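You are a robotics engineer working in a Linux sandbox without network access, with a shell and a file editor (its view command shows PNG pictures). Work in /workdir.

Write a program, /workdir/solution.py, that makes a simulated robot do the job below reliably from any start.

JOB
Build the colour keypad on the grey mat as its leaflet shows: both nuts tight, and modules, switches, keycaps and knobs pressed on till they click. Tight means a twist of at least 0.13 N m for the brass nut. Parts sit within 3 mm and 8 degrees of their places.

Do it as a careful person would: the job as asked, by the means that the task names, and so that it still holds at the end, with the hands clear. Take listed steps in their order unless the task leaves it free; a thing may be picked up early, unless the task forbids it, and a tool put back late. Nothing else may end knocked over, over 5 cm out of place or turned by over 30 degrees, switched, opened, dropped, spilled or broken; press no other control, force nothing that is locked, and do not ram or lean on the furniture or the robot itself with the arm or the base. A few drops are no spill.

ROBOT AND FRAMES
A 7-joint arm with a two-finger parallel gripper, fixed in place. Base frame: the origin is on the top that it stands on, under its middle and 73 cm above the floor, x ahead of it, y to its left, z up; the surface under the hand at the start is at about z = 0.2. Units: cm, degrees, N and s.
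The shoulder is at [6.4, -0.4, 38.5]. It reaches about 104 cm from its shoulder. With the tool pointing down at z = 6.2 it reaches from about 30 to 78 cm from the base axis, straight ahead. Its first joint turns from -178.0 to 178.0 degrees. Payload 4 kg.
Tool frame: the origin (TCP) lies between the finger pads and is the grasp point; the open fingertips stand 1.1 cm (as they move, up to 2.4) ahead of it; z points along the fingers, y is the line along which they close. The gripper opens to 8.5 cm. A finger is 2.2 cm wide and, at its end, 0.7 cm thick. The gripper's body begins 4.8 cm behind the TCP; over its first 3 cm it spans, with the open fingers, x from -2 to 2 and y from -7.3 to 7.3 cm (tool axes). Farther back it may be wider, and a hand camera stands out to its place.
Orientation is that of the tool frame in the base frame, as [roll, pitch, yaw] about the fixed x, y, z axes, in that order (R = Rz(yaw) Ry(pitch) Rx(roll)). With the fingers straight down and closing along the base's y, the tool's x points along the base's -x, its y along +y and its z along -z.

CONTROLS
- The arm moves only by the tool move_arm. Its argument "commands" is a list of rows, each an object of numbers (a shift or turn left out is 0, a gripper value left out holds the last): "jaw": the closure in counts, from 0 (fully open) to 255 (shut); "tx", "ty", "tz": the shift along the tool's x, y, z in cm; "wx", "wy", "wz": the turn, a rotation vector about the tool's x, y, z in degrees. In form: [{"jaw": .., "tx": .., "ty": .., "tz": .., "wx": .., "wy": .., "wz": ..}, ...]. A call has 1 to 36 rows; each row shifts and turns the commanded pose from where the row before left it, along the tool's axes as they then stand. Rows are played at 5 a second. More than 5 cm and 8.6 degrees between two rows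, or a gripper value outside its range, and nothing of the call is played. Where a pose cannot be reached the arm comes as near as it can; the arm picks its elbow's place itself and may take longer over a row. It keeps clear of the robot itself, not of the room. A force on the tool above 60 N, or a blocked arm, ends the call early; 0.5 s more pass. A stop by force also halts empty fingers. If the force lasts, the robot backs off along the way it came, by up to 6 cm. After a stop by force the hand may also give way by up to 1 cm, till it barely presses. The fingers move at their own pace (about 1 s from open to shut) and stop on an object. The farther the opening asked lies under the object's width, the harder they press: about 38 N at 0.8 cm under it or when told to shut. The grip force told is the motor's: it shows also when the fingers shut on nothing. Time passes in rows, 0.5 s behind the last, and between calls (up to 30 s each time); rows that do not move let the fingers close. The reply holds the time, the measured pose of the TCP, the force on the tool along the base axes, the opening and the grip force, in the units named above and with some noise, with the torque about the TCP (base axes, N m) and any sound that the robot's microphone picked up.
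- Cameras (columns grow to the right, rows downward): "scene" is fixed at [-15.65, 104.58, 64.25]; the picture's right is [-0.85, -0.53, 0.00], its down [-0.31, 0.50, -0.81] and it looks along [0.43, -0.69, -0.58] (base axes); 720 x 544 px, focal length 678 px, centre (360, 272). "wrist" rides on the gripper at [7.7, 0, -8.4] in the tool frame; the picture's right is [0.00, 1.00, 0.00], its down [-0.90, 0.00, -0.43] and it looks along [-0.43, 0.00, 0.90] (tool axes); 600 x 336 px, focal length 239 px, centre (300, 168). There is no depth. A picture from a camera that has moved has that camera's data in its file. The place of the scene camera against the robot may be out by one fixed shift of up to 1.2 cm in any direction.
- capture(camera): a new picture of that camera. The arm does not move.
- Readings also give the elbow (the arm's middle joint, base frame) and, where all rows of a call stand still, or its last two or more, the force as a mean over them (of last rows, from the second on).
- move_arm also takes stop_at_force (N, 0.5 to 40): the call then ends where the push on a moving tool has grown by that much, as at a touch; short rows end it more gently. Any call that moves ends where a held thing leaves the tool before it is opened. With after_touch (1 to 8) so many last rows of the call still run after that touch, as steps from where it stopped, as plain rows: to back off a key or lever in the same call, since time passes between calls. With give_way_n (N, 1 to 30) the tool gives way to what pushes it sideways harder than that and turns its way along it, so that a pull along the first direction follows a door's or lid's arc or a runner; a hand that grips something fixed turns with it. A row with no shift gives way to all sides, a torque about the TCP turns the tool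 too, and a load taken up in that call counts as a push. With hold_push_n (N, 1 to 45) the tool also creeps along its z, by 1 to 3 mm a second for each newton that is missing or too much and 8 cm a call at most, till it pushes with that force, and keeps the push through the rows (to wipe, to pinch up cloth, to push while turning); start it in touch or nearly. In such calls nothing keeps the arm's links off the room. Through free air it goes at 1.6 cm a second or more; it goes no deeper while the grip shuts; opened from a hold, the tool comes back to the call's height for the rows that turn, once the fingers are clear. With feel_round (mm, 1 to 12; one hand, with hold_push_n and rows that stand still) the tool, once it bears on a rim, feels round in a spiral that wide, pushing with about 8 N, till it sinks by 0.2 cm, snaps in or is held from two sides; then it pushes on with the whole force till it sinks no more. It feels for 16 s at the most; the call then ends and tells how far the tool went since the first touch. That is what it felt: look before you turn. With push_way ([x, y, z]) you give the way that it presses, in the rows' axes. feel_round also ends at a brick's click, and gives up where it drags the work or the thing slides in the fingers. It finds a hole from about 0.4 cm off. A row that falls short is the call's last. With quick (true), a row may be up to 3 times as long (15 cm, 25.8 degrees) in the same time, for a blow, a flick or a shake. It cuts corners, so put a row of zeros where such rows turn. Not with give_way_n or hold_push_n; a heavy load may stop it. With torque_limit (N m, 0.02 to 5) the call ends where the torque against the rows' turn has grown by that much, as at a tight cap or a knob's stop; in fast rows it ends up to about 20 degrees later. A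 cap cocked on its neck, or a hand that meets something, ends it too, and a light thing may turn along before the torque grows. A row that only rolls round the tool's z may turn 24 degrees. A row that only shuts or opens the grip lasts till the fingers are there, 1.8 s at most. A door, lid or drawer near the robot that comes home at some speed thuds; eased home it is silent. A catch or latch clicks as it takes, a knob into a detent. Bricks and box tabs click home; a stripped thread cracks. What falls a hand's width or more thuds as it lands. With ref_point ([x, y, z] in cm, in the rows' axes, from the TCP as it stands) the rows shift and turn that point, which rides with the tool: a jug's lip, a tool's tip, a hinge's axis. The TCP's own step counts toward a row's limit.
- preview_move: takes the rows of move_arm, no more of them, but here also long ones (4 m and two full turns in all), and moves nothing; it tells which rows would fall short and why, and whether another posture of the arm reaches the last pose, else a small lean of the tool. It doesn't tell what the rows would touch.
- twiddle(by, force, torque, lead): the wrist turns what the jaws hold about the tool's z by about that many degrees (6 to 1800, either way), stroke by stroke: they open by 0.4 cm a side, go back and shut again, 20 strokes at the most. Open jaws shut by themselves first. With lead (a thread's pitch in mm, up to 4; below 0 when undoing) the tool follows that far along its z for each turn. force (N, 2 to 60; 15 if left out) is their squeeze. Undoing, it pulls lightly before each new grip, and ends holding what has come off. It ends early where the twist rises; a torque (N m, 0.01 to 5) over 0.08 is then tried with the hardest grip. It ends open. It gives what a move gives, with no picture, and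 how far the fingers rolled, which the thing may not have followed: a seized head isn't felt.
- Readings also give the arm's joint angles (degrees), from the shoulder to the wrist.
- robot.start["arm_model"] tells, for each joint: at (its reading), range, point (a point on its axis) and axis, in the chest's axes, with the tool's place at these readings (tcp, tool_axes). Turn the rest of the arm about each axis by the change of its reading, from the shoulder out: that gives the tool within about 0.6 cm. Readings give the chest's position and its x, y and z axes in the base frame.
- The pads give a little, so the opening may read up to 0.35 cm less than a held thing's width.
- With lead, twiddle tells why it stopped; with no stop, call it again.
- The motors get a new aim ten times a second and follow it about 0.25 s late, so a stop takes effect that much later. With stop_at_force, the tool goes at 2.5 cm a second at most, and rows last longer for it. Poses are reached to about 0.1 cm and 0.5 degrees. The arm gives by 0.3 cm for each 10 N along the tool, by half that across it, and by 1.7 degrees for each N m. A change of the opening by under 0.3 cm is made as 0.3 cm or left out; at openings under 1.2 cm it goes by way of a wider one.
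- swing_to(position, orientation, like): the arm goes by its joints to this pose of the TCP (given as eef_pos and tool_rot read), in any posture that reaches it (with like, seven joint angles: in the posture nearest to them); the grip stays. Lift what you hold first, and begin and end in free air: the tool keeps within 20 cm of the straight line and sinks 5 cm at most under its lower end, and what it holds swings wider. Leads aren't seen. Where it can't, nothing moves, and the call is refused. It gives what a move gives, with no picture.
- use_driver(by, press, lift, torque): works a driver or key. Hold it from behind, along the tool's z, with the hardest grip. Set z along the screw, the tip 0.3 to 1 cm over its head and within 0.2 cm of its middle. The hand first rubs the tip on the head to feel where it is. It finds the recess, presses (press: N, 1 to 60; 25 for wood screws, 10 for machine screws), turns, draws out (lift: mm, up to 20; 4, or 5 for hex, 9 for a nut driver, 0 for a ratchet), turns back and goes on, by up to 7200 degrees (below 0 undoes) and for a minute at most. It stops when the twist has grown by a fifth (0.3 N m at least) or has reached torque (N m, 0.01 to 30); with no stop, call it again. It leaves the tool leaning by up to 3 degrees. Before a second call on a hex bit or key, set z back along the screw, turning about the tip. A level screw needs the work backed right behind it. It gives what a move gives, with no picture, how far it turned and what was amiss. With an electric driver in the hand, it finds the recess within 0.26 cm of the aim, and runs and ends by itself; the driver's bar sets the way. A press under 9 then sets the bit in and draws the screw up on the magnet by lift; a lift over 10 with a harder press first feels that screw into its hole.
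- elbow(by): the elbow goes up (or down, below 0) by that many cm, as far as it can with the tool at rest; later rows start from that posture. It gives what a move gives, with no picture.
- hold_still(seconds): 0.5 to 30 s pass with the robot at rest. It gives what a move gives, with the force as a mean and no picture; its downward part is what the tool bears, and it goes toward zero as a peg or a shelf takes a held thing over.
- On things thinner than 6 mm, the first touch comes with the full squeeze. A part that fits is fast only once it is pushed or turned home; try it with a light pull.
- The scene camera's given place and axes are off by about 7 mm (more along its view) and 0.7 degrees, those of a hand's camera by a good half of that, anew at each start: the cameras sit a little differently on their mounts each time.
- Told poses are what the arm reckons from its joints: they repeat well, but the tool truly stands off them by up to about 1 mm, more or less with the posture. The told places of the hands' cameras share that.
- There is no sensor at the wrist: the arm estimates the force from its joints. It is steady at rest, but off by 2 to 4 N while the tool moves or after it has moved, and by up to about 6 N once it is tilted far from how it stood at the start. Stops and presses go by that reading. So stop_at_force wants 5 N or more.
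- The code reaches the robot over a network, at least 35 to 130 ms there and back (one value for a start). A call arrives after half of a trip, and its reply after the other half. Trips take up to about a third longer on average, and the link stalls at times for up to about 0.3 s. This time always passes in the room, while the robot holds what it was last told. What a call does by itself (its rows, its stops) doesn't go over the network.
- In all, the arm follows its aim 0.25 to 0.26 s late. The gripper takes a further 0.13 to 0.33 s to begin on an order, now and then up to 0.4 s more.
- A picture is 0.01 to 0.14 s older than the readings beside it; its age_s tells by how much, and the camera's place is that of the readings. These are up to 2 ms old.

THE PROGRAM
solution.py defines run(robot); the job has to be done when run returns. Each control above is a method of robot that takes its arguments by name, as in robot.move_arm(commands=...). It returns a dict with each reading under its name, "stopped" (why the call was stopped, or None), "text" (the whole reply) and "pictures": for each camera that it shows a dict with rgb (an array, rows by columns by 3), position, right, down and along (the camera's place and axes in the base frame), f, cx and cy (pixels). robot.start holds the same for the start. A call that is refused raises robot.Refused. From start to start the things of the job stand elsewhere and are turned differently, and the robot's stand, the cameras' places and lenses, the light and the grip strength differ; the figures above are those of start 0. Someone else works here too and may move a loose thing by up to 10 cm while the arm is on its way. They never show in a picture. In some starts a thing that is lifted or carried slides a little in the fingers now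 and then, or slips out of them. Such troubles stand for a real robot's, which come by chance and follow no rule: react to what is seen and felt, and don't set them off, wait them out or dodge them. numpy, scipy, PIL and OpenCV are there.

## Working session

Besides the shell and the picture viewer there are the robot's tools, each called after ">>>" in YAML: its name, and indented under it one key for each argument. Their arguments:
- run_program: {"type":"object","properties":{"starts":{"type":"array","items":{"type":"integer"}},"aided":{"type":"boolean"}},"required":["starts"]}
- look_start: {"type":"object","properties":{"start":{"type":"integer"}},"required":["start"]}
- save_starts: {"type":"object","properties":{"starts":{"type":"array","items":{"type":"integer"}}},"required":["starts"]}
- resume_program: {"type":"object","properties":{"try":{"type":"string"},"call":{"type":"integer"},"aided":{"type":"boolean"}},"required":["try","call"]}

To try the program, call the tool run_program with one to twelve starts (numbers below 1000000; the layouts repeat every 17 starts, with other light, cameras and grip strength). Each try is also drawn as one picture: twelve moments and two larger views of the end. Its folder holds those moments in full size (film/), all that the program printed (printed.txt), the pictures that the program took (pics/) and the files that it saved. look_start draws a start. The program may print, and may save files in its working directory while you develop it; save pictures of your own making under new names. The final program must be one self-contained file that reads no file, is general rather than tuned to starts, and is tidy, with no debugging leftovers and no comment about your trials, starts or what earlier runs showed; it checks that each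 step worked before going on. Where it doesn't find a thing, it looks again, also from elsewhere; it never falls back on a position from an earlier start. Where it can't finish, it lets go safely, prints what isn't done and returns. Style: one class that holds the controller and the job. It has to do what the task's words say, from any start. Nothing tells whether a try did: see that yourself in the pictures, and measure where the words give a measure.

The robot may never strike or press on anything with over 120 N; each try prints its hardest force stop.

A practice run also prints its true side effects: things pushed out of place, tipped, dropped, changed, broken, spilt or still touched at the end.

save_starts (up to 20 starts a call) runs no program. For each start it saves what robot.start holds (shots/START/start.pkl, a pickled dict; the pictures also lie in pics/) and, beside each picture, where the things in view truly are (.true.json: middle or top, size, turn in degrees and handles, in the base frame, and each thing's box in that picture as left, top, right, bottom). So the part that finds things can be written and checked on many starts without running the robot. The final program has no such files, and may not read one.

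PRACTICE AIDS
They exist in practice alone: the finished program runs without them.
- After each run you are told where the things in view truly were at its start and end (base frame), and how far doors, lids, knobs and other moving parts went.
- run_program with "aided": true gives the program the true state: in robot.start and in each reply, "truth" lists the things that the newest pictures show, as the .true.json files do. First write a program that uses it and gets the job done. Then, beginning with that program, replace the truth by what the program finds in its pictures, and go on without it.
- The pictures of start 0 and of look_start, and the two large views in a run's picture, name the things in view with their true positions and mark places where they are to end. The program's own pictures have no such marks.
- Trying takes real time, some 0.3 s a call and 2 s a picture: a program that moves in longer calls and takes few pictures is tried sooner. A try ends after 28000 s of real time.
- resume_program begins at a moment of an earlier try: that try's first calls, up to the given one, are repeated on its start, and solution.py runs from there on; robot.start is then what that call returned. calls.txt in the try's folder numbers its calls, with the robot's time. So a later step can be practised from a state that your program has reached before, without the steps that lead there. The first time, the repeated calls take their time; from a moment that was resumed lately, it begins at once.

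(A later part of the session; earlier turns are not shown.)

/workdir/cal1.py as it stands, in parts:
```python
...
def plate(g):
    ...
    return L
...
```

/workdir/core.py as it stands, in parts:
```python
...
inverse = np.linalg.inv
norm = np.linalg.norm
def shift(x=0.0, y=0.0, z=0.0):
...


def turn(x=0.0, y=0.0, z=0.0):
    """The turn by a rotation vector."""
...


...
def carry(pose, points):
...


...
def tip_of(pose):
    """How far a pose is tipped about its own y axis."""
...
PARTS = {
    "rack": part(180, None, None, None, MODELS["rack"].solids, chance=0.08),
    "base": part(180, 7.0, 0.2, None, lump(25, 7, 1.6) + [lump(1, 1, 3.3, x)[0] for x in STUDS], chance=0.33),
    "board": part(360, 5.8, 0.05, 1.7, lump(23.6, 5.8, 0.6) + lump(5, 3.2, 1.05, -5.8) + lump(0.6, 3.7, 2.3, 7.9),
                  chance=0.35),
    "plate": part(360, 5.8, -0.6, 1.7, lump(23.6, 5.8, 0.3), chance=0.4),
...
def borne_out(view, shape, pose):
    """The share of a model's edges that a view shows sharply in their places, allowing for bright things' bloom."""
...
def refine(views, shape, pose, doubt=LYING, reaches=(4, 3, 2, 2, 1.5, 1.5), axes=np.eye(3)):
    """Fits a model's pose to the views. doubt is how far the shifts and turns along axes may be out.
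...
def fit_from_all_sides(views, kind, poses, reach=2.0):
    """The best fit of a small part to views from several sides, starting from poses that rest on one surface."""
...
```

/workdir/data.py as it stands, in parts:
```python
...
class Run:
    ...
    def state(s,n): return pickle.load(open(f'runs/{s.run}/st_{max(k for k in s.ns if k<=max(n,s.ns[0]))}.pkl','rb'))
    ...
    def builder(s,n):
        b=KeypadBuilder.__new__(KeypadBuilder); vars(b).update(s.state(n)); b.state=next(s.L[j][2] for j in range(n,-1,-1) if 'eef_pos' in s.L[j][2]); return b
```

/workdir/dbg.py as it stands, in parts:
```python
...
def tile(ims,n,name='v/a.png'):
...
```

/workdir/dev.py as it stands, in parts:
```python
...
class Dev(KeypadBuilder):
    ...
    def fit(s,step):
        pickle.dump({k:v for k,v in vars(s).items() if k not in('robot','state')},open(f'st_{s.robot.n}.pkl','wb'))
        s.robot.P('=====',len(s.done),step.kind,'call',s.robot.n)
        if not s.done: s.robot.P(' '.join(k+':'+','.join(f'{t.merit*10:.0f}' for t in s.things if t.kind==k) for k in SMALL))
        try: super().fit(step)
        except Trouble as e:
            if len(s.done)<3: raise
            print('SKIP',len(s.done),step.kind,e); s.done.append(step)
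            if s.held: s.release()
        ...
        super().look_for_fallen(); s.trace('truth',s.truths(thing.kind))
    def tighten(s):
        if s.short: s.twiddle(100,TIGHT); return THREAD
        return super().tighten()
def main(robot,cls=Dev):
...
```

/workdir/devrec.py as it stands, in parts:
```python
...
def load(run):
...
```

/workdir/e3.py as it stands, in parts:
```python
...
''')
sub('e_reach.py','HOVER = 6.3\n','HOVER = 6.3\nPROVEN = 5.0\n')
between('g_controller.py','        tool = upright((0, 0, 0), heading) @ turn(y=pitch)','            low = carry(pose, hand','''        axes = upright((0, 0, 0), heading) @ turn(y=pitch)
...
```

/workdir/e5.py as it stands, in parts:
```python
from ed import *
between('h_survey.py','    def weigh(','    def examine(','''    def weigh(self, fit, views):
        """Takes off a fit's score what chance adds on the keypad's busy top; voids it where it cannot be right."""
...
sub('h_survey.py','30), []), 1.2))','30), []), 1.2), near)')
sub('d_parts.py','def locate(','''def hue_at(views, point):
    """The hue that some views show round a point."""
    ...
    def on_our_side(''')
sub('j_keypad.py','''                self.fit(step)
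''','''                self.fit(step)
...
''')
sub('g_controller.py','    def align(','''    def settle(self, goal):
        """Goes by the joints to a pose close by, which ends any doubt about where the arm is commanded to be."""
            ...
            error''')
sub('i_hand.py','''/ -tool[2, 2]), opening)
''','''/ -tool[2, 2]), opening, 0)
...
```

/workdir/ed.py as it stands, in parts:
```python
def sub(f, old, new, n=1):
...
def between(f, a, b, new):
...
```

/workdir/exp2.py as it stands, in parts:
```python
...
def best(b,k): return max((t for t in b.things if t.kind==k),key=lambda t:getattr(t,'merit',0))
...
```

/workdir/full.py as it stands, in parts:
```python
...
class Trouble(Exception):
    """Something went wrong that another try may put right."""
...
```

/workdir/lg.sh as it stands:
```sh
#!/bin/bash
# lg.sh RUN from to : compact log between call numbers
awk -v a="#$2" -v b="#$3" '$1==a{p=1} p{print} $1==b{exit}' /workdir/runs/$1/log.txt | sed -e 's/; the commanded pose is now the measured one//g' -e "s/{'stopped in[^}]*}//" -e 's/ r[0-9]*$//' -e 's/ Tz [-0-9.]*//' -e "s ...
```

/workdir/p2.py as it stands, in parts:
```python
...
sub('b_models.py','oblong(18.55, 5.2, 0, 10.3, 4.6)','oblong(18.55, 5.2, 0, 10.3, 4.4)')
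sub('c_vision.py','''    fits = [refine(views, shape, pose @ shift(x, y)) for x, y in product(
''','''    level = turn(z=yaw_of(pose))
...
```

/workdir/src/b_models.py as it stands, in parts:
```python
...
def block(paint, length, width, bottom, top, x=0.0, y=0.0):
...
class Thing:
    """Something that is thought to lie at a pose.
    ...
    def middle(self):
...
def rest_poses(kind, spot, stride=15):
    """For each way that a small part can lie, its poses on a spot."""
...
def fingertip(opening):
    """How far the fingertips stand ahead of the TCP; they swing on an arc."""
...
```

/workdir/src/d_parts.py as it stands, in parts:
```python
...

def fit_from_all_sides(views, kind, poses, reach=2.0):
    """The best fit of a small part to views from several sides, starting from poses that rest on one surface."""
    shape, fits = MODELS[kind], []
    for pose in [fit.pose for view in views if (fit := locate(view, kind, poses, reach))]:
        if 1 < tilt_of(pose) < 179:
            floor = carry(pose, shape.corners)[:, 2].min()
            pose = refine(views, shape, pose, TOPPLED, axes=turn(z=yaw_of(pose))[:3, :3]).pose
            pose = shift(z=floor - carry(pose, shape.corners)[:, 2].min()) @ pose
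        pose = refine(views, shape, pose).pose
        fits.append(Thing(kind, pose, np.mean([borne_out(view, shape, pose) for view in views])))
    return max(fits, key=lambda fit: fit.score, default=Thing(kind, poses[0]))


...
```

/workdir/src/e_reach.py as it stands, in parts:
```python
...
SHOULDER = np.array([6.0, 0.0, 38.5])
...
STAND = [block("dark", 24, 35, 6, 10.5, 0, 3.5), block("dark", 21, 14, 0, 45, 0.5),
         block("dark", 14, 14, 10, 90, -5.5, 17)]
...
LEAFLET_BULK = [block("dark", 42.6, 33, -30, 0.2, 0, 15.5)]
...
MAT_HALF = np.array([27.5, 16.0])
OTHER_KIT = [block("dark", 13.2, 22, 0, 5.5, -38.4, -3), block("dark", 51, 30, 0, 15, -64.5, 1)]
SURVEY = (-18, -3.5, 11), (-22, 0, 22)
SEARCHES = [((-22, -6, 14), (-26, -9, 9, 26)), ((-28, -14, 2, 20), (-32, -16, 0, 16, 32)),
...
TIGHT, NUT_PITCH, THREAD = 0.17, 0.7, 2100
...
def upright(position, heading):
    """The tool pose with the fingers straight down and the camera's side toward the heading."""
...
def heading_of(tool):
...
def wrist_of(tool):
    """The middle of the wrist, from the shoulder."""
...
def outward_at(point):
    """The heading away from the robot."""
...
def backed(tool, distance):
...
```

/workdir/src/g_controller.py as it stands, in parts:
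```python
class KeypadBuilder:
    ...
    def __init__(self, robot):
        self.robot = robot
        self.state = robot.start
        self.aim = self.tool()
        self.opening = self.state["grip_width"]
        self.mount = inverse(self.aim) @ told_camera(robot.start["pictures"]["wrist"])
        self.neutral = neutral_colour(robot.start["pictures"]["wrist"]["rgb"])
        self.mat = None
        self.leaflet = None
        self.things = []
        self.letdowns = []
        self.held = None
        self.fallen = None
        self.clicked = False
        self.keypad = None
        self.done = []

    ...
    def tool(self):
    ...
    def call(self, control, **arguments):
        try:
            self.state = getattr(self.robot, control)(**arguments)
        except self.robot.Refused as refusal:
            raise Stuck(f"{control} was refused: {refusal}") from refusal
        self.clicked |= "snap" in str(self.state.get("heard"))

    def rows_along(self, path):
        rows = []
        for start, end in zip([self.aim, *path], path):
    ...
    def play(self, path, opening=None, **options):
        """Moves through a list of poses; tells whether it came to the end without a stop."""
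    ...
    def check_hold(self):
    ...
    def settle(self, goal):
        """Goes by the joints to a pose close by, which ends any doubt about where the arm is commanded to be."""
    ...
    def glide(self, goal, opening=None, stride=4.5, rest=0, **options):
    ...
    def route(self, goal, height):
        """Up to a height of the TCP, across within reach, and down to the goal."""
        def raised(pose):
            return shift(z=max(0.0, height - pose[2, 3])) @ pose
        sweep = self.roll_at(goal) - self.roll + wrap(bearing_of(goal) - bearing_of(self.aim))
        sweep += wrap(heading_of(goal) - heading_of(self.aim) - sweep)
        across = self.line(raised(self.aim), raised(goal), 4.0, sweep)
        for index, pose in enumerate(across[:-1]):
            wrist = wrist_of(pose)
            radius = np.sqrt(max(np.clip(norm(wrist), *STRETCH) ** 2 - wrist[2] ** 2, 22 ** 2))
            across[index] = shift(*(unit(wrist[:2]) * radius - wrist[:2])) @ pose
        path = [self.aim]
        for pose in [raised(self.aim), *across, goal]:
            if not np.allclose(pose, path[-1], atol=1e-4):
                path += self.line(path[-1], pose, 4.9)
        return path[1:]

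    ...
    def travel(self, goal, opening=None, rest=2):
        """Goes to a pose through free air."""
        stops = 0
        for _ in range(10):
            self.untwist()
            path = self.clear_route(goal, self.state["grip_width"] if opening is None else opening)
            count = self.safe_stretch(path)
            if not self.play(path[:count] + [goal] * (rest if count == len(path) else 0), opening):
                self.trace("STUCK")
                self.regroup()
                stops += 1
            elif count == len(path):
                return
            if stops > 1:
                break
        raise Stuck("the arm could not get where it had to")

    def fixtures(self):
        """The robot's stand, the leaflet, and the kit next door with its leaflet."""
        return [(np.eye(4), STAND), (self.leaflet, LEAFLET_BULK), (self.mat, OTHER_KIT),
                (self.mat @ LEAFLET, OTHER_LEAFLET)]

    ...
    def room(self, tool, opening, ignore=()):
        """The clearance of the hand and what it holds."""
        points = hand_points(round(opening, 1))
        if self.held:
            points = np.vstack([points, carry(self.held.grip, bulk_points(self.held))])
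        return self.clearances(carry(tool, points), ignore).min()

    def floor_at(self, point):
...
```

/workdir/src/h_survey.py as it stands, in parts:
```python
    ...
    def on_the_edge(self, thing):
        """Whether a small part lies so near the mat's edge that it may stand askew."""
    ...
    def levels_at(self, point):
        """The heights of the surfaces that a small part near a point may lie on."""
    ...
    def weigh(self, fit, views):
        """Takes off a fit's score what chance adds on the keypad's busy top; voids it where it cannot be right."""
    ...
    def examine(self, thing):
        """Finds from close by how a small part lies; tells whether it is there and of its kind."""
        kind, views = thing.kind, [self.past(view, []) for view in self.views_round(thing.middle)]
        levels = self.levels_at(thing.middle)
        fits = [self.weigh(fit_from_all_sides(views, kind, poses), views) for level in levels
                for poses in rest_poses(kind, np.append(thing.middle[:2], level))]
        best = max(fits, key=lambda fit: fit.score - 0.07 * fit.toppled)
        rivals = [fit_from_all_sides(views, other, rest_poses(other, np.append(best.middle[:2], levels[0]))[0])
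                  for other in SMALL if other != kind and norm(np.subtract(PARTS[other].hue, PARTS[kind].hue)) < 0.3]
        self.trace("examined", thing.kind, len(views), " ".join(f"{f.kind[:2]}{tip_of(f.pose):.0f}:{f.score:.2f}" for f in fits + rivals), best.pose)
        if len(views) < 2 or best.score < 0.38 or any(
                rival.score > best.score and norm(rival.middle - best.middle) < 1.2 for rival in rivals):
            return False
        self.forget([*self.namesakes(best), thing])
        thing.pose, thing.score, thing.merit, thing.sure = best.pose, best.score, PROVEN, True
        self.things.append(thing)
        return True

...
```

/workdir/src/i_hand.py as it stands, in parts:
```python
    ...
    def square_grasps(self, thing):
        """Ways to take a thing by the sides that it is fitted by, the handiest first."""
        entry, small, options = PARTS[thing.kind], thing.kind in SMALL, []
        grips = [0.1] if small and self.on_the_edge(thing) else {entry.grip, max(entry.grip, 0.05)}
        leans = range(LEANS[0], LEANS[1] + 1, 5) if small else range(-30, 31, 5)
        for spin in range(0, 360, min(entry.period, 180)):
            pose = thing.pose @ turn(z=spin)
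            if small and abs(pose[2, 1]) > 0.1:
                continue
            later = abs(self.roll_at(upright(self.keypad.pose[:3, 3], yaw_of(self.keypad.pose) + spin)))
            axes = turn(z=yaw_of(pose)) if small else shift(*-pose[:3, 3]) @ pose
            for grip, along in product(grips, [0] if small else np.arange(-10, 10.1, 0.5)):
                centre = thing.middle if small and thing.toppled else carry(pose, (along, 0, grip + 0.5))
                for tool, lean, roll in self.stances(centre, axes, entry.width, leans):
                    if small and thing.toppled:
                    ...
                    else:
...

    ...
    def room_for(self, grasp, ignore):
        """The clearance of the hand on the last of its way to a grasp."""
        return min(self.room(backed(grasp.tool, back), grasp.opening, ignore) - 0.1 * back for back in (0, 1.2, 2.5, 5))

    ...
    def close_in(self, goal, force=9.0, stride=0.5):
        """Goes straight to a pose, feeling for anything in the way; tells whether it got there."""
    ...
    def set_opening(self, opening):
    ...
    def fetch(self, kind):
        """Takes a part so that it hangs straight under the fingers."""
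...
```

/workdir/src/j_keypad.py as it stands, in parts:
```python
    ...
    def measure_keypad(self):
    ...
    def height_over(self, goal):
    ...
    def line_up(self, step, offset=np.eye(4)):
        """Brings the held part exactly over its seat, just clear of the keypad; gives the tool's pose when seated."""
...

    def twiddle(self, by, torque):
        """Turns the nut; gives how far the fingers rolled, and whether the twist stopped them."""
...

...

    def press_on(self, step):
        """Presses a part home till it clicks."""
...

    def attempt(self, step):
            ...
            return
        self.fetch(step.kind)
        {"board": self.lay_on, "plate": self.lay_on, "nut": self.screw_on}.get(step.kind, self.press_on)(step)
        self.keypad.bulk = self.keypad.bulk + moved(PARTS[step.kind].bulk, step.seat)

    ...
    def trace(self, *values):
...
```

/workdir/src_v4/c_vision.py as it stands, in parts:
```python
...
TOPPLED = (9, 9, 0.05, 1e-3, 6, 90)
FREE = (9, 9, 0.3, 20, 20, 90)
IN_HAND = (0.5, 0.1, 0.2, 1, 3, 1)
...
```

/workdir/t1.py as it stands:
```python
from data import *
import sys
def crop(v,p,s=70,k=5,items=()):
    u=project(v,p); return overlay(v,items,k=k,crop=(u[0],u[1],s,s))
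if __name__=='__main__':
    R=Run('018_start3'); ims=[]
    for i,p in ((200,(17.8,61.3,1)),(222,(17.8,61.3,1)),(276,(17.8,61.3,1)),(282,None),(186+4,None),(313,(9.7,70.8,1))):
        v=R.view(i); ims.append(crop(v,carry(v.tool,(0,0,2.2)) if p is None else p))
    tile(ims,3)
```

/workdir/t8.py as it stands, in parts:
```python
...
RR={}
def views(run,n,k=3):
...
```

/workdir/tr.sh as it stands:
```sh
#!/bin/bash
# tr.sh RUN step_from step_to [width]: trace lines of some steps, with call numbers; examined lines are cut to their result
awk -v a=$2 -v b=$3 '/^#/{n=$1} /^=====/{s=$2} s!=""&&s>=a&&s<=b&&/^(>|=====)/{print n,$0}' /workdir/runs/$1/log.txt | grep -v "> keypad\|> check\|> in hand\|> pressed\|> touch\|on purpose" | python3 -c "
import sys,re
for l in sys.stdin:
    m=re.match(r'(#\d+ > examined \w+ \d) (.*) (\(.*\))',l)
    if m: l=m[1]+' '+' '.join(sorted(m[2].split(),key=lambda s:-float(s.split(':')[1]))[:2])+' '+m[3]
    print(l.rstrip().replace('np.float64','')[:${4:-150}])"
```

```bash
cd /workdir && grep -h "examined" runs/026_start36/log.txt runs/027_*/log.txt | grep -v "^> examined nut" | cut -c1-170 | head -30; cat > t18.py <<'E'
from t8 import *
import subprocess
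cases=[('027_start37',385,'red',(40.67,15.4,0.)),('027_start37',401,'red',(40.67,15.4,0.)),('027_start37',416,'red',(40.67,15.4,0.)),('027_start37',434,'red',(40.67,15.4,0.))]
ims=[]
for run,n,kind,p in cases:
    R,V=views(run,n); p=np.array(p); out=[]
    for P in rest_poses(kind,p)[::3]:
        f=fit_from_all_sides(V,kind,P)
        q=refine(V,MODELS[kind],f.pose,(9,9,.1,6,6,90)).pose
        out.append(f'{f.score:.2f}->{np.mean([borne_out(v,MODELS[kind],q) for v in V]):.2f} {pp(q)}')
        if n==385: ims+=[crop(v,p+(0,0,.7),60,4,[(kind,q)]) for v in V]
    print(run,n,out)
tile(ims,3)
E
OMP_NUM_THREADS=1 python3 t18.py
```

```text
> examined radio 3 ra0:0.59 ra39:0.46 ra99:0.45 ra-180:0.31 ra-36:0.42 ra-87:0.31 (60.61,19.08,0.20 y-33.2 t0.0)
> examined screen 3 sc-0:0.74 sc33:0.59 sc91:0.31 sc-180:0.43 sw-0:0.32 kn0:0.30 wh-0:0.38 (51.09,30.07,0.20 y40.4 t0.0)
> examined screen 3 sc-0:0.65 sc40:0.51 sc92:0.31 sc180:0.42 sw-0:0.33 kn-0:0.30 wh-0:0.43 (52.47,31.04,0.20 y41.0 t0.0)
> examined switch 3 sw-0:0.69 sw40:0.42 sw86:0.31 sw-180:0.34 sc0:0.14 kn0:0.28 wh-0:0.30 (81.09,15.55,-0.00 y49.8 t0.0)
> examined blue 3 bl-0:0.51 bl38:0.46 bl87:0.37 bl180:0.51 (19.38,5.72,0.00 y2.9 t0.0)
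> examined switch 3 sw0:0.50 sw44:0.46 sw87:0.29 sw180:0.33 sc-0:0.22 kn0:0.31 wh0:0.33 (9.76,70.74,0.00 y61.1 t0.0)
> examined red 3 re0:0.45 re44:0.43 re96:0.38 re-180:0.57 (40.67,15.40,1.20 y58.2 t180.0)
> examined red 3 re-0:0.45 re39:0.38 re84:0.35 re-180:0.54 (40.65,15.41,1.20 y58.4 t180.0)
> examined red 3 re-0:0.43 re45:0.42 re93:0.35 re-180:0.55 (40.65,15.41,1.20 y59.1 t180.0)
> examined red 3 re-0:0.47 re41:0.38 re96:0.37 re180:0.53 (40.67,15.30,0.00 y60.3 t0.0)
> examined white 3 wh0:0.69 wh50:0.39 wh90:0.24 wh-180:0.36 sc-0:0.25 sw-0:0.40 kn-0:0.19 (26.10,16.21,0.20 y74.1 t0.0)
> examined switch 3 sw0:0.66 sw41:0.42 sw84:0.27 sw-180:0.43 sc0:0.17 kn0:0.24 wh-0:0.40 (55.29,31.84,0.20 y22.2 t0.0)
> examined switch 3 sw-0:0.62 sw37:0.42 sw91:0.25 sw-180:0.36 sc-0:0.15 kn-0:0.25 wh-0:0.38 (68.73,17.71,0.20 y19.8 t0.0)
> examined switch 3 sw-0:0.58 sw38:0.39 sw91:0.25 sw180:0.37 sc0:0.20 kn-0:0.23 wh-0:0.40 (80.22,17.45,0.20 y27.9 t0.0)
> examined white 3 wh0:0.65 wh45:0.37 wh92:0.32 wh-180:0.29 sc-0:0.13 sw0:0.36 kn0:0.13 (39.34,0.96,0.20 y31.0 t0.0)
> examined screen 3 sc-0:0.74 sc23:0.63 sc88:0.37 sc-180:0.43 sw0:0.14 kn0:0.25 wh-0:0.31 (26.89,-55.41,0.20 y146.2 t0.0)
> examined switch 3 sw0:0.65 sw37:0.41 sw89:0.29 sw180:0.28 sc-0:0.19 kn-0:0.18 wh0:0.34 (29.10,-68.50,0.20 y-11.8 t0.0)
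> examined switch 3 sw-0:0.60 sw39:0.42 sw83:0.30 sw-180:0.28 sc0:0.17 kn0:0.23 wh0:0.32 (24.91,-74.16,0.20 y-7.6 t0.0)
> examined red 3 re-0:0.71 re51:0.41 re89:0.37 re180:0.35 (-4.05,-23.86,-0.00 y30.4 t0.0)
> examined yellow 3 ye0:0.47 ye43:0.48 ye88:0.43 ye-180:0.53 nu-0:0.33 (18.37,-32.20,0.00 y30.3 t0.0)
> examined white 3 wh-0:0.60 wh45:0.40 wh94:0.36 wh180:0.29 sc-0:0.10 sw-0:0.37 kn0:0.17 (-2.32,-33.18,0.20 y6.9 t0.0)
> examined radio 3 ra0:0.39 ra38:0.34 ra96:0.38 ra180:0.56 ra-31:0.35 ra-97:0.35 (20.13,68.89,1.44 y123.7 t180.0)
> examined radio 3 ra-0:0.36 ra41:0.24 ra97:0.36 ra180:0.66 ra-31:0.33 ra-97:0.35 (20.11,68.91,1.44 y122.8 t180.0)
> examined radio 3 ra0:0.24 ra46:0.25 ra83:0.36 ra-180:0.28 ra-47:0.28 ra-84:0.35 (17.03,62.85,1.05 y-55.9 t82.6)
> examined radio 3 ra-0:0.48 ra45:0.24 ra89:0.32 ra-180:0.45 ra-44:0.24 ra-87:0.36 (20.13,68.89,-0.00 y-57.5 t0.0)
> examined radio 3 ra0:0.36 ra37:0.28 ra96:0.34 ra180:0.60 ra-34:0.34 ra-94:0.31 (20.12,68.88,1.44 y123.4 t180.0)
> examined radio 3 ra-0:0.22 ra47:0.25 ra87:0.50 ra180:0.36 ra-47:0.28 ra-87:0.55 (32.09,41.70,1.12 y99.9 t87.3)
> examined screen 3 sc0:0.00 sc42:0.00 sc92:0.00 sc-180:0.00 sc0:0.10 sc48:0.13 sc92:0.12 sc-180:0.11 sc0:0.08 sc48:0.11 sc93:0.12 sc180:0.13 sw-0:0.25 kn-0:0.24 wh0:0.23
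> examined switch 3 sw0:0.66 sw35:0.42 sw85:0.30 sw-180:0.26 sc-0:0.22 kn-0:0.28 wh-0:0.34 (29.89,69.96,0.20 y33.2 t0.0)
> examined switch 3 sw-0:0.75 sw42:0.43 sw88:0.35 sw-180:0.30 sc-0:0.26 kn-0:0.25 wh0:0.39 (45.07,69.22,0.20 y7.6 t0.0)
027_start37 385 ['0.43->0.71 (40.64,15.44,0.17 y59.5 t9.9)', '0.57->0.61 (40.72,15.37,1.13 y58.3 t173.7)']
027_start37 401 ['0.45->0.72 (40.64,15.43,0.15 y58.6 t9.4)', '0.54->0.62 (40.69,15.37,1.11 y58.4 t174.9)']
027_start37 416 ['0.43->0.72 (40.63,15.43,0.17 y58.4 t9.1)', '0.55->0.61 (40.69,15.37,1.13 y58.6 t174.5)']
027_start37 434 ['0.46->0.72 (40.63,15.42,0.14 y59.1 t9.6)', '0.52->0.62 (40.68,15.34,1.10 y59.0 t173.6)']
```

View /workdir/v/a.png

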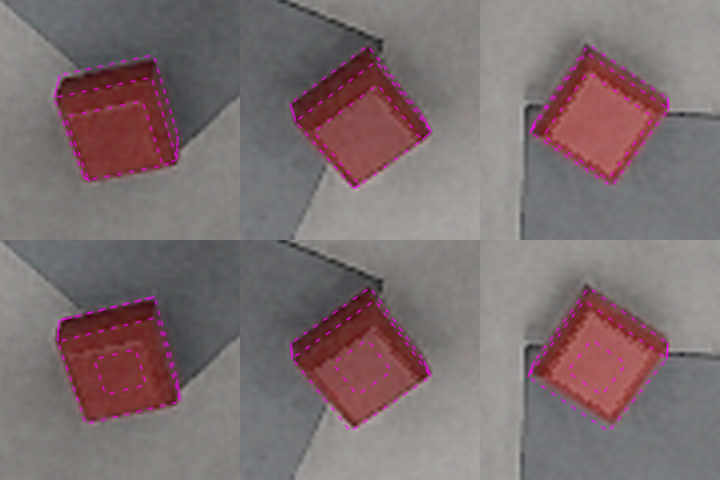

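```bash
cd /workdir && grep -l "ra180:0.66" runs/027*/log.txt; cat ed.py; ./lg.sh 027_start37 79 122 170 | grep -v "capture\|swin0" | head -44
```

```text
runs/027_start43/log.txt
def sub(f, old, new, n=1):
    f='src/'+f if '/' not in f else f
    s=open(f).read(); assert s.count(old)>=1, (f, old); open(f,'w').write(s.replace(old,new,n))
def between(f, a, b, new):
    f='src/'+f if '/' not in f else f
    s=open(f).read(); i=s.index(a); j=s.index(b,i) if b else len(s); open(f,'w').write(s[:i]+new+s[j:])
> laid 0.64 (0.01,-0.02,-0.07 y0.3 t0.5)
===== 2 plate call 79
#80 move6  [35.4, 42.22, 7.82] [-179.7, 0.1, 89.3] F [-0.4, -0.3, 0.0] w 7.1 0.0   j [47, 53, -14, 92, 18, 37, 20] t139.3
> check plate 0.88 (-0.01,0.02,-0.00 y0.0 t0.0)
> grasp plate (35.40,42.26,1.20 y-90.8 t0.0) 0.00 1.00 0 False 0.83
#83 move1  [35.47, 42.27, 5.41] [-179.9, 0.2, 89.3] F [1.2, -0.8, 0.4] w 7.1 0.1   j [47, 56, -13, 92, 19, 35, 19] t140.9
#84 move6 {'s': 9.0} [35.43, 42.28, 3.17] [-179.9, 0.1, 89.3] F [0.4, 0.4, 0.8] w 7.07 0.1   j [48, 58, -12, 91, 19, 32, 19] t142.7
#85 move1  [35.5, 42.42, 3.69] [179.8, -0.1, 89.3] F [-0.7, 0.0, 8.1] w 4.09 0.7   j [48, 58, -12, 91, 19, 33, 19] t145.4
#86 move1  [35.51, 42.4, 3.71] [-180.0, 0.1, 89.3] F [0.9, -1.0, -0.8] w 7.24 0.0   j [48, 58, -12, 91, 19, 33, 19] t147.0
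#87 move2  [35.35, 42.24, 7.91] [179.9, 0.0, 89.3] F [-0.4, 0.4, -0.9] w 7.24 0.0   j [47, 53, -14, 92, 18, 37, 19] t147.9
> missed plate (35.40,42.26,1.20 y-90.8 t0.0) 0.00
#88 move15  [29.67, 42.07, 21.54] [-179.9, -12.1, -0.7] F [0.9, -0.9, -0.2] w 7.24 0.0   j [82, 34, 21, 102, -1, 41, -64] t151.5
#90 move1  [29.67, 42.07, 21.54] [-179.9, -12.1, -0.7] F [0.8, -0.8, -0.1] w 8.5 0.1   j [82, 34, 21, 102, -1, 41, -64] t152.7
#91 move11  [36.69, 40.04, 15.78] [-179.9, -0.2, -54.6] F [0.4, -1.9, 0.4] w 8.5 0.0   j [68, 44, 25, 94, -24, 47, -87] t155.4
#93 move16  [37.18, 44.25, 15.77] [-179.9, 0.0, 55.4] F [0.5, -0.5, -0.2] w 8.5 0.1   j [52, 47, -5, 85, 4, 49, -3] t159.2
#95 move16  [32.99, 43.17, 15.76] [179.9, 0.1, 165.4] F [0.7, 0.2, -0.7] w 8.5 0.1   j [39, 48, -32, 91, 32, 50, 82] t163.1
> fallen plate [np.float64(0.9), np.float64(0.9)] (35.08,42.19,1.11 y-90.6 t0.4)
#97 move10  [35.13, 42.25, 7.86] [179.7, 0.1, 89.3] F [0.0, -1.1, -0.3] w 7.24 0.0   j [49, 53, -10, 92, 14, 36, 22] t169.3
> check plate 0.94 (0.00,-0.03,-0.00 y-0.0 t0.0)
> grasp plate (35.07,42.19,1.20 y-90.7 t0.0) 0.00 1.00 0 False 0.83
#100 move1  [35.1, 42.25, 5.43] [-180.0, -0.1, 89.5] F [-0.7, -0.9, -0.3] w 7.24 0.2   j [49, 55, -10, 92, 14, 33, 22] t170.9
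#101 move6 {'s': 9.0} [35.07, 42.18, 3.21] [-179.9, -0.1, 89.5] F [0.5, -0.2, 0.5] w 7.24 0.1   j [50, 58, -9, 92, 15, 31, 22] t172.7
#102 move1  [35.32, 42.31, 3.69] [179.9, -0.3, 89.4] F [-0.4, -0.8, -1.0] w 4.23 0.0 stopped in row 1: the held thing left the tool  j [50, 57, -9, 92, 15, 31, 22] t174.4
#103 move1  [35.32, 42.31, 3.68] [179.9, -0.3, 89.4] F [-0.6, -1.1, -2.0] w 7.24 0.1   j [50, 57, -9, 92, 15, 31, 22] t175.9
#104 move1  [35.07, 42.23, 7.82] [179.9, -0.2, 89.4] F [-0.5, -0.2, -0.5] w 7.24 0.0   j [49, 53, -10, 93, 14, 36, 23] t176.7
> missed plate (35.07,42.19,1.20 y-90.7 t0.0) 0.00
#105 move15  [29.31, 42.0, 21.54] [179.9, -12.1, -0.6] F [-0.2, -0.8, 0.4] w 7.24 0.1   j [85, 34, 25, 102, -4, 41, -62] t180.2
#107 move1  [29.32, 42.0, 21.53] [179.9, -12.1, -0.6] F [-0.4, -0.8, 0.3] w 8.5 0.0   j [85, 34, 25, 102, -4, 41, -62] t181.6
#108 move11  [36.38, 39.9, 15.72] [179.8, 0.0, -54.6] F [-0.2, -0.4, 0.3] w 8.5 0.0   j [71, 45, 30, 94, -28, 48, -84] t184.4
#110 move16  [36.72, 44.24, 15.73] [179.9, 0.1, 55.6] F [-0.1, -1.4, -0.1] w 8.5 0.0   j [55, 46, 0, 85, 0, 48, 0] t188.2
#112 move16  [32.62, 43.12, 15.7] [180.0, -0.1, 165.7] F [0.3, -0.9, -0.1] w 8.5 0.0   j [41, 47, -29, 92, 28, 48, 85] t192.0
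> fallen plate [np.float64(0.91), np.float64(0.91)] (34.71,42.27,1.10 y-90.5 t0.4)
#114 move10  [34.74, 42.27, 7.79] [-179.9, 0.2, 89.8] F [0.2, -0.5, -0.2] w 7.24 0.1   j [52, 52, -6, 93, 8, 36, 27] t198.3
> check plate 0.90 (-0.00,-0.01,-0.00 y0.0 t0.0)
> grasp plate (34.71,42.27,1.20 y-90.4 t0.0) 0.00 1.00 0 False 0.83
#117 move1  [34.68, 42.29, 5.44] [-179.9, 0.2, 89.8] F [-0.4, -0.9, 0.1] w 7.24 0.0   j [52, 55, -6, 93, 9, 33, 27] t200.3
#118 move6 {'s': 9.0} [34.69, 42.29, 3.19] [-179.9, 0.2, 89.8] F [0.9, -0.6, 1.0] w 7.24 0.1   j [52, 58, -5, 92, 9, 31, 27] t202.1
#119 move1  [34.94, 42.44, 3.66] [179.7, -0.3, 89.6] F [1.4, -0.7, 5.3] w 4.27 1.1   j [52, 57, -5, 93, 9, 31, 27] t203.4
#120 move1  [34.94, 42.45, 3.69] [179.7, -0.2, 89.6] F [0.6, -0.7, -1.7] w 7.24 0.0   j [52, 57, -5, 92, 9, 31, 27] t205.4
#121 move2  [34.71, 42.2, 7.89] [-179.8, -0.1, 89.6] F [0.0, -0.7, -1.6] w 7.24 0.0   j [52, 52, -6, 93, 9, 35, 27] t206.3
> missed plate (34.71,42.27,1.20 y-90.4 t0.0) 0.00
#122 move15  [28.97, 42.05, 21.58] [180.0, -11.9, -0.4] F [0.2, -2.0, -0.7] w 7.24 0.1   j [88, 35, 30, 102, -9, 41, -58] t209.8
```

```bash
cd /workdir && cp -r src src_v5 && cat > e1.py <<'E'
from ed import *
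sub('c_vision.py','FREE = (9, 9, 0.3, 20, 20, 90)','ASKEW = (9, 9, 0.1, 6, 6, 90)\nFREE = (9, 9, 0.3, 20, 20, 90)')
sub('d_parts.py','''def fit_from_all_sides(views, kind, poses, reach=2.0):
    """The best fit of a small part to views from several sides, starting from poses that rest on one surface."""
''','''def fit_from_all_sides(views, kind, poses, reach=2.0, askew=False):
    """The best fit of a small part to views from several sides, starting from poses that rest on one surface.

    With askew, the score allows for a slight tilt any way, as on an edge.
    """
''')
sub('d_parts.py','''        fits.append(Thing(kind, pose, np.mean([borne_out(view, shape, pose) for view in views])))
''','''        tilts = [pose, refine(views, shape, pose, ASKEW).pose] if askew else [pose]
        score = max(np.mean([borne_out(view, shape, tilted) for view in views]) for tilted in tilts)
        fits.append(Thing(kind, pose, score))
''')
sub('h_survey.py','''        levels = self.levels_at(thing.middle)
        fits = [self.weigh(fit_from_all_sides(views, kind, poses), views) for level in levels
''','''        levels, askew = self.levels_at(thing.middle), self.on_the_edge(thing)
        fits = [self.weigh(fit_from_all_sides(views, kind, poses, askew=askew), views) for level in levels
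''')
sub('h_survey.py','''        rivals = [fit_from_all_sides(views, other, rest_poses(other, np.append(best.middle[:2], levels[0]))[0])
''','''        spot = np.append(best.middle[:2], levels[0])
        rivals = [fit_from_all_sides(views, other, rest_poses(other, spot)[0], askew=askew)
''')
sub('e_reach.py','SURVEY = ','''WALL = 35.5
SURROUNDINGS = [block("dark", 300, 20, 0, 200, 0, WALL + 10), block("dark", 50, 32, 0, 35, 87, 24)]
SURVEY = ''')
sub('g_controller.py','''        self.letdowns = []
''','''        self.letdowns = []
        self.bumps = []
''')
sub('g_controller.py','''        self.keypad = None
''','''        self.nut = None
        self.turned = 0.0
        self.keypad = None
''')
sub('g_controller.py','''        self.clicked |= "snap" in str(self.state.get("heard"))
''','''        self.clicked |= "snap" in str(self.state.get("heard"))
        if "leant on something" in self.state["text"]:
            self.bumps.append(wrist_of(self.tool()))
''')
sub('g_controller.py','''        """Up to a height of the TCP, across within reach, and down to the goal."""''','''        """Up to a height of the TCP, across within reach and clear of the wall, and down to the goal."""''')
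sub('g_controller.py','''            wrist = wrist_of(pose)
            radius =''','''            too_far = carry(inverse(self.mat), wrist_of(pose) + SHOULDER)[1] - (WALL - 5)
            pose = shift(*(-max(too_far, 0) * self.mat[:3, 1])) @ pose
            wrist = wrist_of(pose)
            radius =''')
sub('g_controller.py','''        stops = 0
        for _ in range(10):''','''        stops, bumps = 0, len(self.bumps)
        for _ in range(10):''')
sub('g_controller.py','''            if stops > 1:''','''            if stops > 1 or len(self.bumps) > bumps:''')
sub('g_controller.py','''        """The robot's stand, the leaflet, and the kit next door with its leaflet."""
        return [(np.eye(4), STAND), (self.leaflet, LEAFLET_BULK), (self.mat, OTHER_KIT),
''','''        """The robot's stand, the leaflet, the wall, and the kits next door with their leaflets."""
        return [(np.eye(4), STAND), (self.leaflet, LEAFLET_BULK), (self.mat, OTHER_KIT + SURROUNDINGS),
''')
sub('g_controller.py','''        """The clearance of the hand and what it holds."""
''','''        """The clearance of the hand and what it holds; there is none where the arm has once met something."""
        if any(norm(wrist_of(tool) - bump) < 9 for bump in self.bumps):
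            return -5.0
''')
sub('i_hand.py','''{entry.grip, max(entry.grip, 0.05)}''','''np.arange(entry.grip, max(entry.grip, 0) + 0.1, 0.3)''')
sub('i_hand.py','''        return min(self.room(backed(grasp.tool, back), grasp.opening, ignore) - 0.1 * back for back in (0, 1.2, 2.5, 5))''',
'''        return min(self.room(backed(grasp.tool, back), grasp.opening, ignore) - min(0.1 * back, 0.5)
                   for back in (0, 1.2, 2.5, 5, 9))''')
between('j_keypad.py','    def twiddle(','    def press_on(','''    def nut_height(self, step):
        """The height of the TCP for turning the nut, with the fingertips well clear of the plate."""
        entry = PARTS["nut"]
        seated_at = carry(self.keypad.pose, step.seat[:3, 3])[2] + entry.grip + fingertip(entry.width)
        return seated_at + max(0.2, 0.45 * (1 - self.turned / THREAD))

    def start_nut(self, step):
        """Sets the held nut on its stud and gives it a first turn."""
        goal = self.line_up(step)
        self.close_in(goal, 5.0, 0.08)
        self.trace("touch", self.height_over(goal))
        if self.height_over(goal) > 0.6:
            self.play([self.aim] * 5, hold_push_n=8, feel_round=3)
            self.trace("felt", self.height_over(goal))
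        if self.height_over(goal) > 0.6:
            raise Trouble("the nut did not go onto its stud")
        self.play([self.aim @ turn(z=20 * count) for count in range(1, 5)], hold_push_n=5)
        self.nut, self.held, self.turned = self.held, None, 0.0
        self.nut.pose = self.keypad.pose @ step.seat

    def return_to_nut(self, step):
        """Takes hold again of a nut that was left on its stud."""
        self.measure_keypad()
        place = np.append(carry(self.keypad.pose, step.seat[:3, 3])[:2], self.nut_height(step))
        goal = upright(place, outward_at(place))
        self.travel(shift(z=3) @ goal, 3.2)
        self.settle(self.aim)
        if not self.close_in(goal, 6.0):
            raise Trouble("the fingers met something by the nut")
        self.set_opening(0.0)
        if self.state["grip_width"] < 1.5:
            self.fallen, self.nut = self.nut, None
            self.set_opening(3.2)
            raise Trouble("the nut is no longer on its stud")

    def twiddle(self, by, torque):
        """Turns the nut; gives how far the fingers rolled, and whether the twist stopped them."""
        self.call("twiddle", by=by, force=15, torque=torque, lead=NUT_PITCH if by > 0 else -NUT_PITCH)
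        self.aim, self.opening = self.tool(), self.state["grip_width"]
        rolled = abs(self.state["fingers rolled"])
        self.turned = max(0.0, self.turned + np.sign(by) * rolled)
        return rolled, "twist" in (self.state["stopped"] or "")

    def tighten(self, step):
        """Turns the nut till it is tight; tells whether it got so after running down its thread."""
        axis, firm = self.aim[:2, 3], 0
        for _ in range(16):
            rolled, stopped = self.twiddle(40 if firm else 1800, TIGHT + 0.02 * bool(firm))
            if self.state["stopped"] and not stopped:
                raise Trouble("the fingers lost the nut")
            firm = firm + 1 if stopped else 0
            if firm > 3 or firm > 1 and rolled < 5:
                return self.turned > 0.6 * THREAD
            if self.turned > 1.6 * THREAD:
                return False
            self.settle(upright((*axis, self.nut_height(step)), heading_of(self.aim)))
        raise Trouble("the nut did not hold its twist")

    def unscrew(self):
        """Undoes the nut, and takes it off its stud if a light pull does that."""
        for _ in range(5):
            self.twiddle(-900, 2 * TIGHT)
            if self.state["gripper_force"] > 5:
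                break
        self.set_opening(0.0)
        if self.close_in(backed(self.aim, 1.2), 6.0, 0.2):
            self.held, self.nut = self.nut, None
            self.check_hold()

    def screw_on(self, step):
        """Starts a nut on its stud, or goes back to the one that is there, and turns it till it is tight."""
        (self.return_to_nut if self.nut else self.start_nut)(step)
        try:
            if not self.tighten(step):
                self.unscrew()
                raise Trouble("the nut did not run down its thread")
            self.trace("turned", self.turned, self.tool()[2, 3] - self.nut_height(step))
            self.nut = None
        finally:
            if not self.held:
                self.set_opening(max(self.state["grip_width"], 3.1))
                self.glide(backed(self.aim, 4))

''')
sub('j_keypad.py','''        self.fetch(step.kind)
        {''','''        if not self.nut:
            self.fetch(step.kind)
        {''')
sub('./dev.py','''    def tighten(s):
        if s.short: s.twiddle(100,TIGHT); return THREAD
        return super().tighten()''','''    def tighten(s,step):
        if s.short: s.twiddle(100,TIGHT); return True
        return super().tighten(step)''')
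sub('./dev.py',"print('SKIP',len(s.done),step.kind,e); s.done.append(step)","print('SKIP',len(s.done),step.kind,e); s.done.append(step); s.nut=None")
sub('./data.py',"vars(b).update(s.state(n));","b.bumps=[]; b.nut=None; b.turned=0; vars(b).update(s.state(n));")
E
python3 e1.py && ./build.sh && cat > t18.py <<'E'
from t8 import *
import glob,re
for f in sorted(glob.glob('runs/02[67]*/log.txt')):
    run=f.split('/')[1]; n=0
    if '43' in run: continue
    for l in open(f):
        if l[0]=='#': n=int(l.split()[0][1:])
        m=re.match(r'> examined (\w+) 3 .*\(([-0-9.]+),([-0-9.]+),',l)
        if m:
            kind=m[1]; p=np.array([float(m[2]),float(m[3]),0]); RR.clear(); mat=pickle.load(open(sorted(glob.glob(f'runs/{run}/st_*.pkl'))[0],'rb'))['mat']
            if abs((np.abs(carry(inverse(mat),p)[:2])-MAT_HALF).max())>1.6: continue
            R,V=views(run,n); p[2]=R.builder(n).floor_at(p)
            print(run,n,kind,' '.join(f'{tip_of(f.pose):.0f}:{f.score:.2f}' for P in rest_poses(kind,p) for f in [fit_from_all_sides(V,kind,P,askew=True)]),flush=True)
E
OMP_NUM_THREADS=1 python3 t18.py
```

```text
026_start34 91 nut -0:0.70 42:0.54 94:0.42 180:0.55
026_start34 134 radio -0:0.38 47:0.38 95:0.36 -180:0.33 -35:0.54 -87:0.41
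026_start34 170 screen 0:0.77 27:0.67 89:0.39 180:0.59
026_start34 341 blue 0:0.73 42:0.47 87:0.47 -180:0.56
026_start34 376 yellow -0:0.78 45:0.51 83:0.42 180:0.64
026_start35 231 switch -0:0.63 39:0.42 87:0.33 -180:0.40
026_start35 270 switch -0:0.62 43:0.49 89:0.38 -180:0.39
026_start35 604 white 0:0.26 44:0.31 94:0.34 180:0.25
026_start35 691 white -0:0.28 43:0.25 95:0.27 180:0.29
026_start35 759 white 0:0.17 43:0.12 99:0.18 -180:0.12
026_start35 1019 purple 0:0.13 43:0.14 81:0.23 180:0.14
026_start36 491 blue -0:0.67 42:0.52 91:0.42 180:0.52
026_start39 114 radio -0:0.33 45:0.38 93:0.38 180:0.36 -47:0.50 -91:0.38
026_start39 186 switch -0:0.73 38:0.42 90:0.40 180:0.49
026_start39 252 switch 0:0.70 40:0.49 88:0.33 180:0.37
026_start39 301 switch 0:0.67 42:0.44 92:0.36 180:0.45
026_start47 188 switch -0:0.79 39:0.50 86:0.31 180:0.49
026_start47 292 switch 0:0.72 40:0.45 88:0.30 180:0.36
026_start47 418 purple 0:0.82 45:0.47 81:0.49 -180:0.68
026_start48 332 switch -0:0.60 37:0.44 87:0.28 -180:0.36
027_start37 343 switch 0:0.66 44:0.46 88:0.33 180:0.37
027_start37 385 red -0:0.71 41:0.58 96:0.44 180:0.61
027_start37 401 red -0:0.72 40:0.56 93:0.39 -180:0.62
027_start37 416 red 0:0.72 40:0.56 93:0.40 -180:0.61
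027_start37 434 red -0:0.72 43:0.44 91:0.39 180:0.62
027_start37 534 white 0:0.69 47:0.45 91:0.29 -180:0.54
027_start40 98 nut 0:0.68 39:0.53 92:0.38 -180:0.46
027_start40 191 switch 0:0.67 38:0.41 95:0.26 -180:0.43
027_start40 311 switch -0:0.58 38:0.42 90:0.34 180:0.38
027_start42 222 switch 0:0.70 38:0.48 89:0.39 180:0.39
027_start42 284 switch 0:0.69 39:0.47 93:0.33 180:0.33
027_start42 326 red -0:0.72 42:0.48 92:0.40 180:0.62
027_start42 401 yellow 0:0.76 43:0.50 85:0.47 -180:0.64
027_start44 115 nut -0:0.73 30:0.74 95:0.42 180:0.54
027_start44 310 red 0:0.81 40:0.49 92:0.53 -180:0.68
027_start44 482 knob -0:0.91 44:0.54 92:0.39 -180:0.73
027_start45 131 nut -0:0.51 48:0.51 93:0.39 -180:0.49
027_start45 169 radio -0:0.49 35:0.34 96:0.30 -180:0.36 -32:0.44 -88:0.28
027_start45 204 screen 0:0.64 42:0.54 90:0.36 180:0.53
027_start45 350 red -0:0.63 44:0.41 89:0.40 -180:0.50
027_start46 105 nut -0:0.68 36:0.65 94:0.41 180:0.49
027_start46 288 switch 0:0.77 42:0.39 89:0.37 180:0.53
027_start46 339 green 0:0.77 39:0.49 97:0.46 180:0.60
027_start46 398 yellow -0:0.78 42:0.58 82:0.51 180:0.65
027_start52 231 switch -0:0.61 40:0.46 84:0.39 180:0.37
027_start52 269 switch 0:0.62 41:0.41 86:0.29 -180:0.40
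```

```bash
cd /workdir
cat > exp10.py <<'E'
from dev import *
class X(Dev):
    faults=['lose','ok','short','ok','ok','ok','ok']
    def tighten(s,step):
        f=s.faults[0]; s.faults=s.faults[1:]+['ok']
        if f=='lose': s.twiddle(500,TIGHT); raise Trouble('on purpose')
        if f=='short': s.twiddle(500,TIGHT); return False
        return super().tighten(step)
    def fit(s,step):
        if step.kind=='radio': raise Trouble('enough')
        super().fit(step)
E
cat > solution.py <<'E'
import sys; sys.path.insert(0,'/workdir')
def run(robot):
    import dev, exp10
    dev.main(robot, exp10.X)
E
```

```text
(no output)
```

>>> run_program:
  starts: [43,37]
  aided: true

```text
start 43: the program ran to its end; ended at 771 s after 191 calls; force stops 0; side effects: none; picture: runs/028_start43/film.png
truly, at the start (base frame, cm): keypad base middle [23.1, 41.8, 1.9], turned -88.0 degrees; keypad board middle [33.7, 45.1, 2.4], turned -89.0 degrees; switch plate middle [41.4, 43.0, 1.4], turned -90.0 degrees; brass nut middle [38.5, 68.3, 0.9], turned -30.0 degrees; brass nut middle [21.2, 59.2, 0.9], turned -96.0 degrees; radio module middle [21.4, 64.7, 0.9], turned 85.0 degrees; screen module middle [33.6, 65.5, 0.9], turned -30.0 degrees; key switch middle [25.9, 59.3, 1.1], turned -45.0 degrees; key switch middle [44.9, 69.2, 1.1], turned -173.0 degrees; key switch middle [38.3, 61.2, 1.1], turned 135.0 degrees; key switch middle [14.8, 46.5, 1.0], turned 178.0 degrees; key switch middle [44.4, 62.6, 1.1], turned -127.0 degrees; key switch middle [25.9, 66.0, 1.1], turned -110.0 degrees; red keycap middle [41.9, 22.7, 0.8], turned -37.0 degrees; green keycap middle [28.1, 25.2, 0.8], turned 54.0 degrees; blue keycap middle [14.9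, 37.6, 0.8], turned -158.0 degrees
truly, at the end (base frame, cm): keypad base middle [23.2, 41.8, 1.9], turned -88.0 degrees; keypad board middle [23.1, 41.7, 2.9], turned -88.0 degrees; switch plate middle [23.2, 41.7, 2.5], turned -87.0 degrees; brass nut middle [23.6, 31.0, 3.4], turned -50.0 degrees; brass nut middle [22.7, 52.6, 3.4], turned -148.0 degrees; radio module middle [21.4, 64.7, 0.9], turned 85.0 degrees; screen module middle [33.6, 65.5, 0.9], turned -30.0 degrees; key switch middle [25.9, 59.3, 1.1], turned -45.0 degrees; key switch middle [44.9, 69.2, 1.1], turned -173.0 degrees; key switch middle [38.3, 61.2, 1.1], turned 135.0 degrees; key switch middle [14.8, 46.5, 1.0], turned 178.0 degrees; key switch middle [44.4, 62.6, 1.1], turned -127.0 degrees; key switch middle [25.9, 66.0, 1.1], turned -110.0 degrees; red keycap middle [41.9, 22.7, 0.8], turned -37.0 degrees; green keycap middle [28.1, 25.2, 0.8], turned 54.0 degrees; blue keycap middle [14.9, 37.6, 0.8], turned -158.0 degrees
Stopped: enough. Not done: radio, screen, switch, switch, switch, switch, switch, switch, red, green, blue, yellow, white, purple, knob, knob.
done 5 slips ['nut']

start 37: the program ran to its end; ended at 742 s after 193 calls; force stops 0; side effects: none; picture: runs/028_start37/film.png
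truly, at the start (base frame, cm): keypad base middle [10.0, 44.3, 1.8], turned 24.0 degrees; keypad board middle [27.1, 43.0, 2.4], turned -90.0 degrees; switch plate middle [35.4, 42.3, 1.4], turned -91.0 degrees; brass nut middle [27.4, 59.6, 0.9], turned 82.0 degrees; brass nut middle [34.1, 68.6, 0.9], turned 135.0 degrees; radio module middle [21.7, 61.4, 0.9], turned -2.0 degrees; screen module middle [19.1, 68.2, 0.9], turned -40.0 degrees; key switch middle [12.5, 66.7, 1.1], turned 66.0 degrees; key switch middle [21.7, 55.4, 1.1], turned -173.0 degrees; key switch middle [40.2, 63.9, 1.1], turned 165.0 degrees; key switch middle [9.7, 70.8, 1.0], turned 61.0 degrees; key switch middle [12.2, 57.8, 1.1], turned 139.0 degrees; key switch middle [17.8, 61.3, 1.1], turned 104.0 degrees; red keycap middle [40.7, 15.4, 0.8], turned 150.0 degrees; green keycap middle [14.6, 32.5, 0.8], turned -26.0 degrees; blue keycap middle [21.7, 20.9, 0.8], turned -118.0 degrees
truly, at the end (base frame, cm): keypad base middle [14.6, 42.8, 1.9], turned 90.0 degrees; keypad board middle [14.5, 42.8, 2.9], turned -90.0 degrees; switch plate middle [14.5, 42.8, 2.5], turned -90.0 degrees; brass nut middle [14.6, 53.6, 3.4], turned 62.0 degrees; brass nut middle [14.6, 32.0, 3.4], turned 97.0 degrees; radio module middle [21.7, 61.4, 0.9], turned -2.0 degrees; screen module middle [19.1, 68.2, 0.9], turned -40.0 degrees; key switch middle [12.5, 66.7, 1.1], turned 66.0 degrees; key switch middle [21.7, 55.4, 1.1], turned -173.0 degrees; key switch middle [40.2, 63.9, 1.1], turned 165.0 degrees; key switch middle [9.7, 70.8, 1.0], turned 61.0 degrees; key switch middle [12.2, 57.8, 1.1], turned 139.0 degrees; key switch middle [17.8, 61.3, 1.1], turned 104.0 degrees; red keycap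 middle [40.7, 15.4, 0.8], turned 150.0 degrees; green keycap middle [25.2, 27.0, 0.8], turned -30.0 degrees; blue keycap middle [21.7, 20.9, 0.8], turned -118.0 degrees
Stopped: enough. Not done: radio, screen, switch, switch, switch, switch, switch, switch, red, green, blue, yellow, white, purple, knob, knob.
done 5 slips []
```

```bash
cd /workdir; for r in 028_start43 028_start37; do ./tr.sh $r 2 4 150; done
```

```text
#51 ===== 2 plate call 51
#54 > grasp plate (41.48,43.01,1.20 y-90.0 t0.0) 0.00 1.00 0 False 0.37
#64 > lowered 0.57
#67 > laid 0.78 (-0.05,0.04,0.02 y0.2 t0.3)
#72 ===== 3 nut call 72
#75 > grasp nut (21.24,59.21,0.20 y0.3 t0.0) 0.80 1.80 0 False 0.99
#85 > felt 0.41
#106 > turned 2155.00 -0.04
#108 ===== 4 nut call 108
#111 > grasp nut (38.59,68.33,0.20 y-7.1 t0.0) 0.80 0.67 10 False 1.50
#115 > TROUBLE the nut slipped out of the fingers
#124 > suspects nut 0.63@38,68
#130 > examined nut 3 nu-0:0.66 nu39:0.58 (38.32,67.88,0.20 y8.6 t0.0)
#130 > truth [([38.2, 67.8, 0.9], -43.0, 0, [0.2, 1.6]), ([22.7, 52.6, 3.4], -149.0, 0, [2.7, 4.1])]
#133 > grasp nut (38.32,67.81,0.20 y13.9 t0.0) 0.79 5.34 10 False 0.79
#137 > set down nut (34.19,59.04,0.20 y60.0 t0.0) 10.10
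#144 > grasp nut (34.27,59.06,0.20 y58.8 t0.0) 0.80 1.35 0 False 2.00
#159 > TROUBLE the nut did not run down its thread
#161 > set down nut (30.17,41.04,0.20 y60.0 t0.0) 0.20
#171 > grasp nut (30.14,40.97,0.20 y64.7 t0.0) 0.81 1.36 0 False 0.71
#188 > turned 2097.00 -0.02
#77 ===== 2 plate call 77
#80 > grasp plate (35.39,42.28,1.20 y-90.7 t0.0) 0.00 1.00 0 False 0.48
#91 > lowered 0.63
#94 > laid 0.92 (-0.03,-0.05,0.05 y0.1 t0.3)
#99 ===== 3 nut call 99
#102 > grasp nut (27.42,59.55,0.20 y6.8 t0.0) 0.80 1.83 0 False 1.44
#129 > turned 2104.00 -0.04
#131 ===== 4 nut call 131
#134 > grasp nut (34.14,68.50,0.20 y-8.6 t0.0) 0.81 1.01 5 False 3.17
#138 > set down nut (31.13,60.95,0.20 y60.0 t0.0) 4.90
#145 > grasp nut (31.11,60.95,0.20 y59.6 t0.0) 0.81 1.36 0 False 5.17
#160 > TROUBLE the nut did not run down its thread
#162 > set down nut (23.13,40.95,0.20 y60.0 t0.0) 0.10
#172 > grasp nut (23.15,40.98,0.20 y66.5 t0.0) 0.82 1.37 0 False 1.81
#190 > turned 2089.00 -0.03
```

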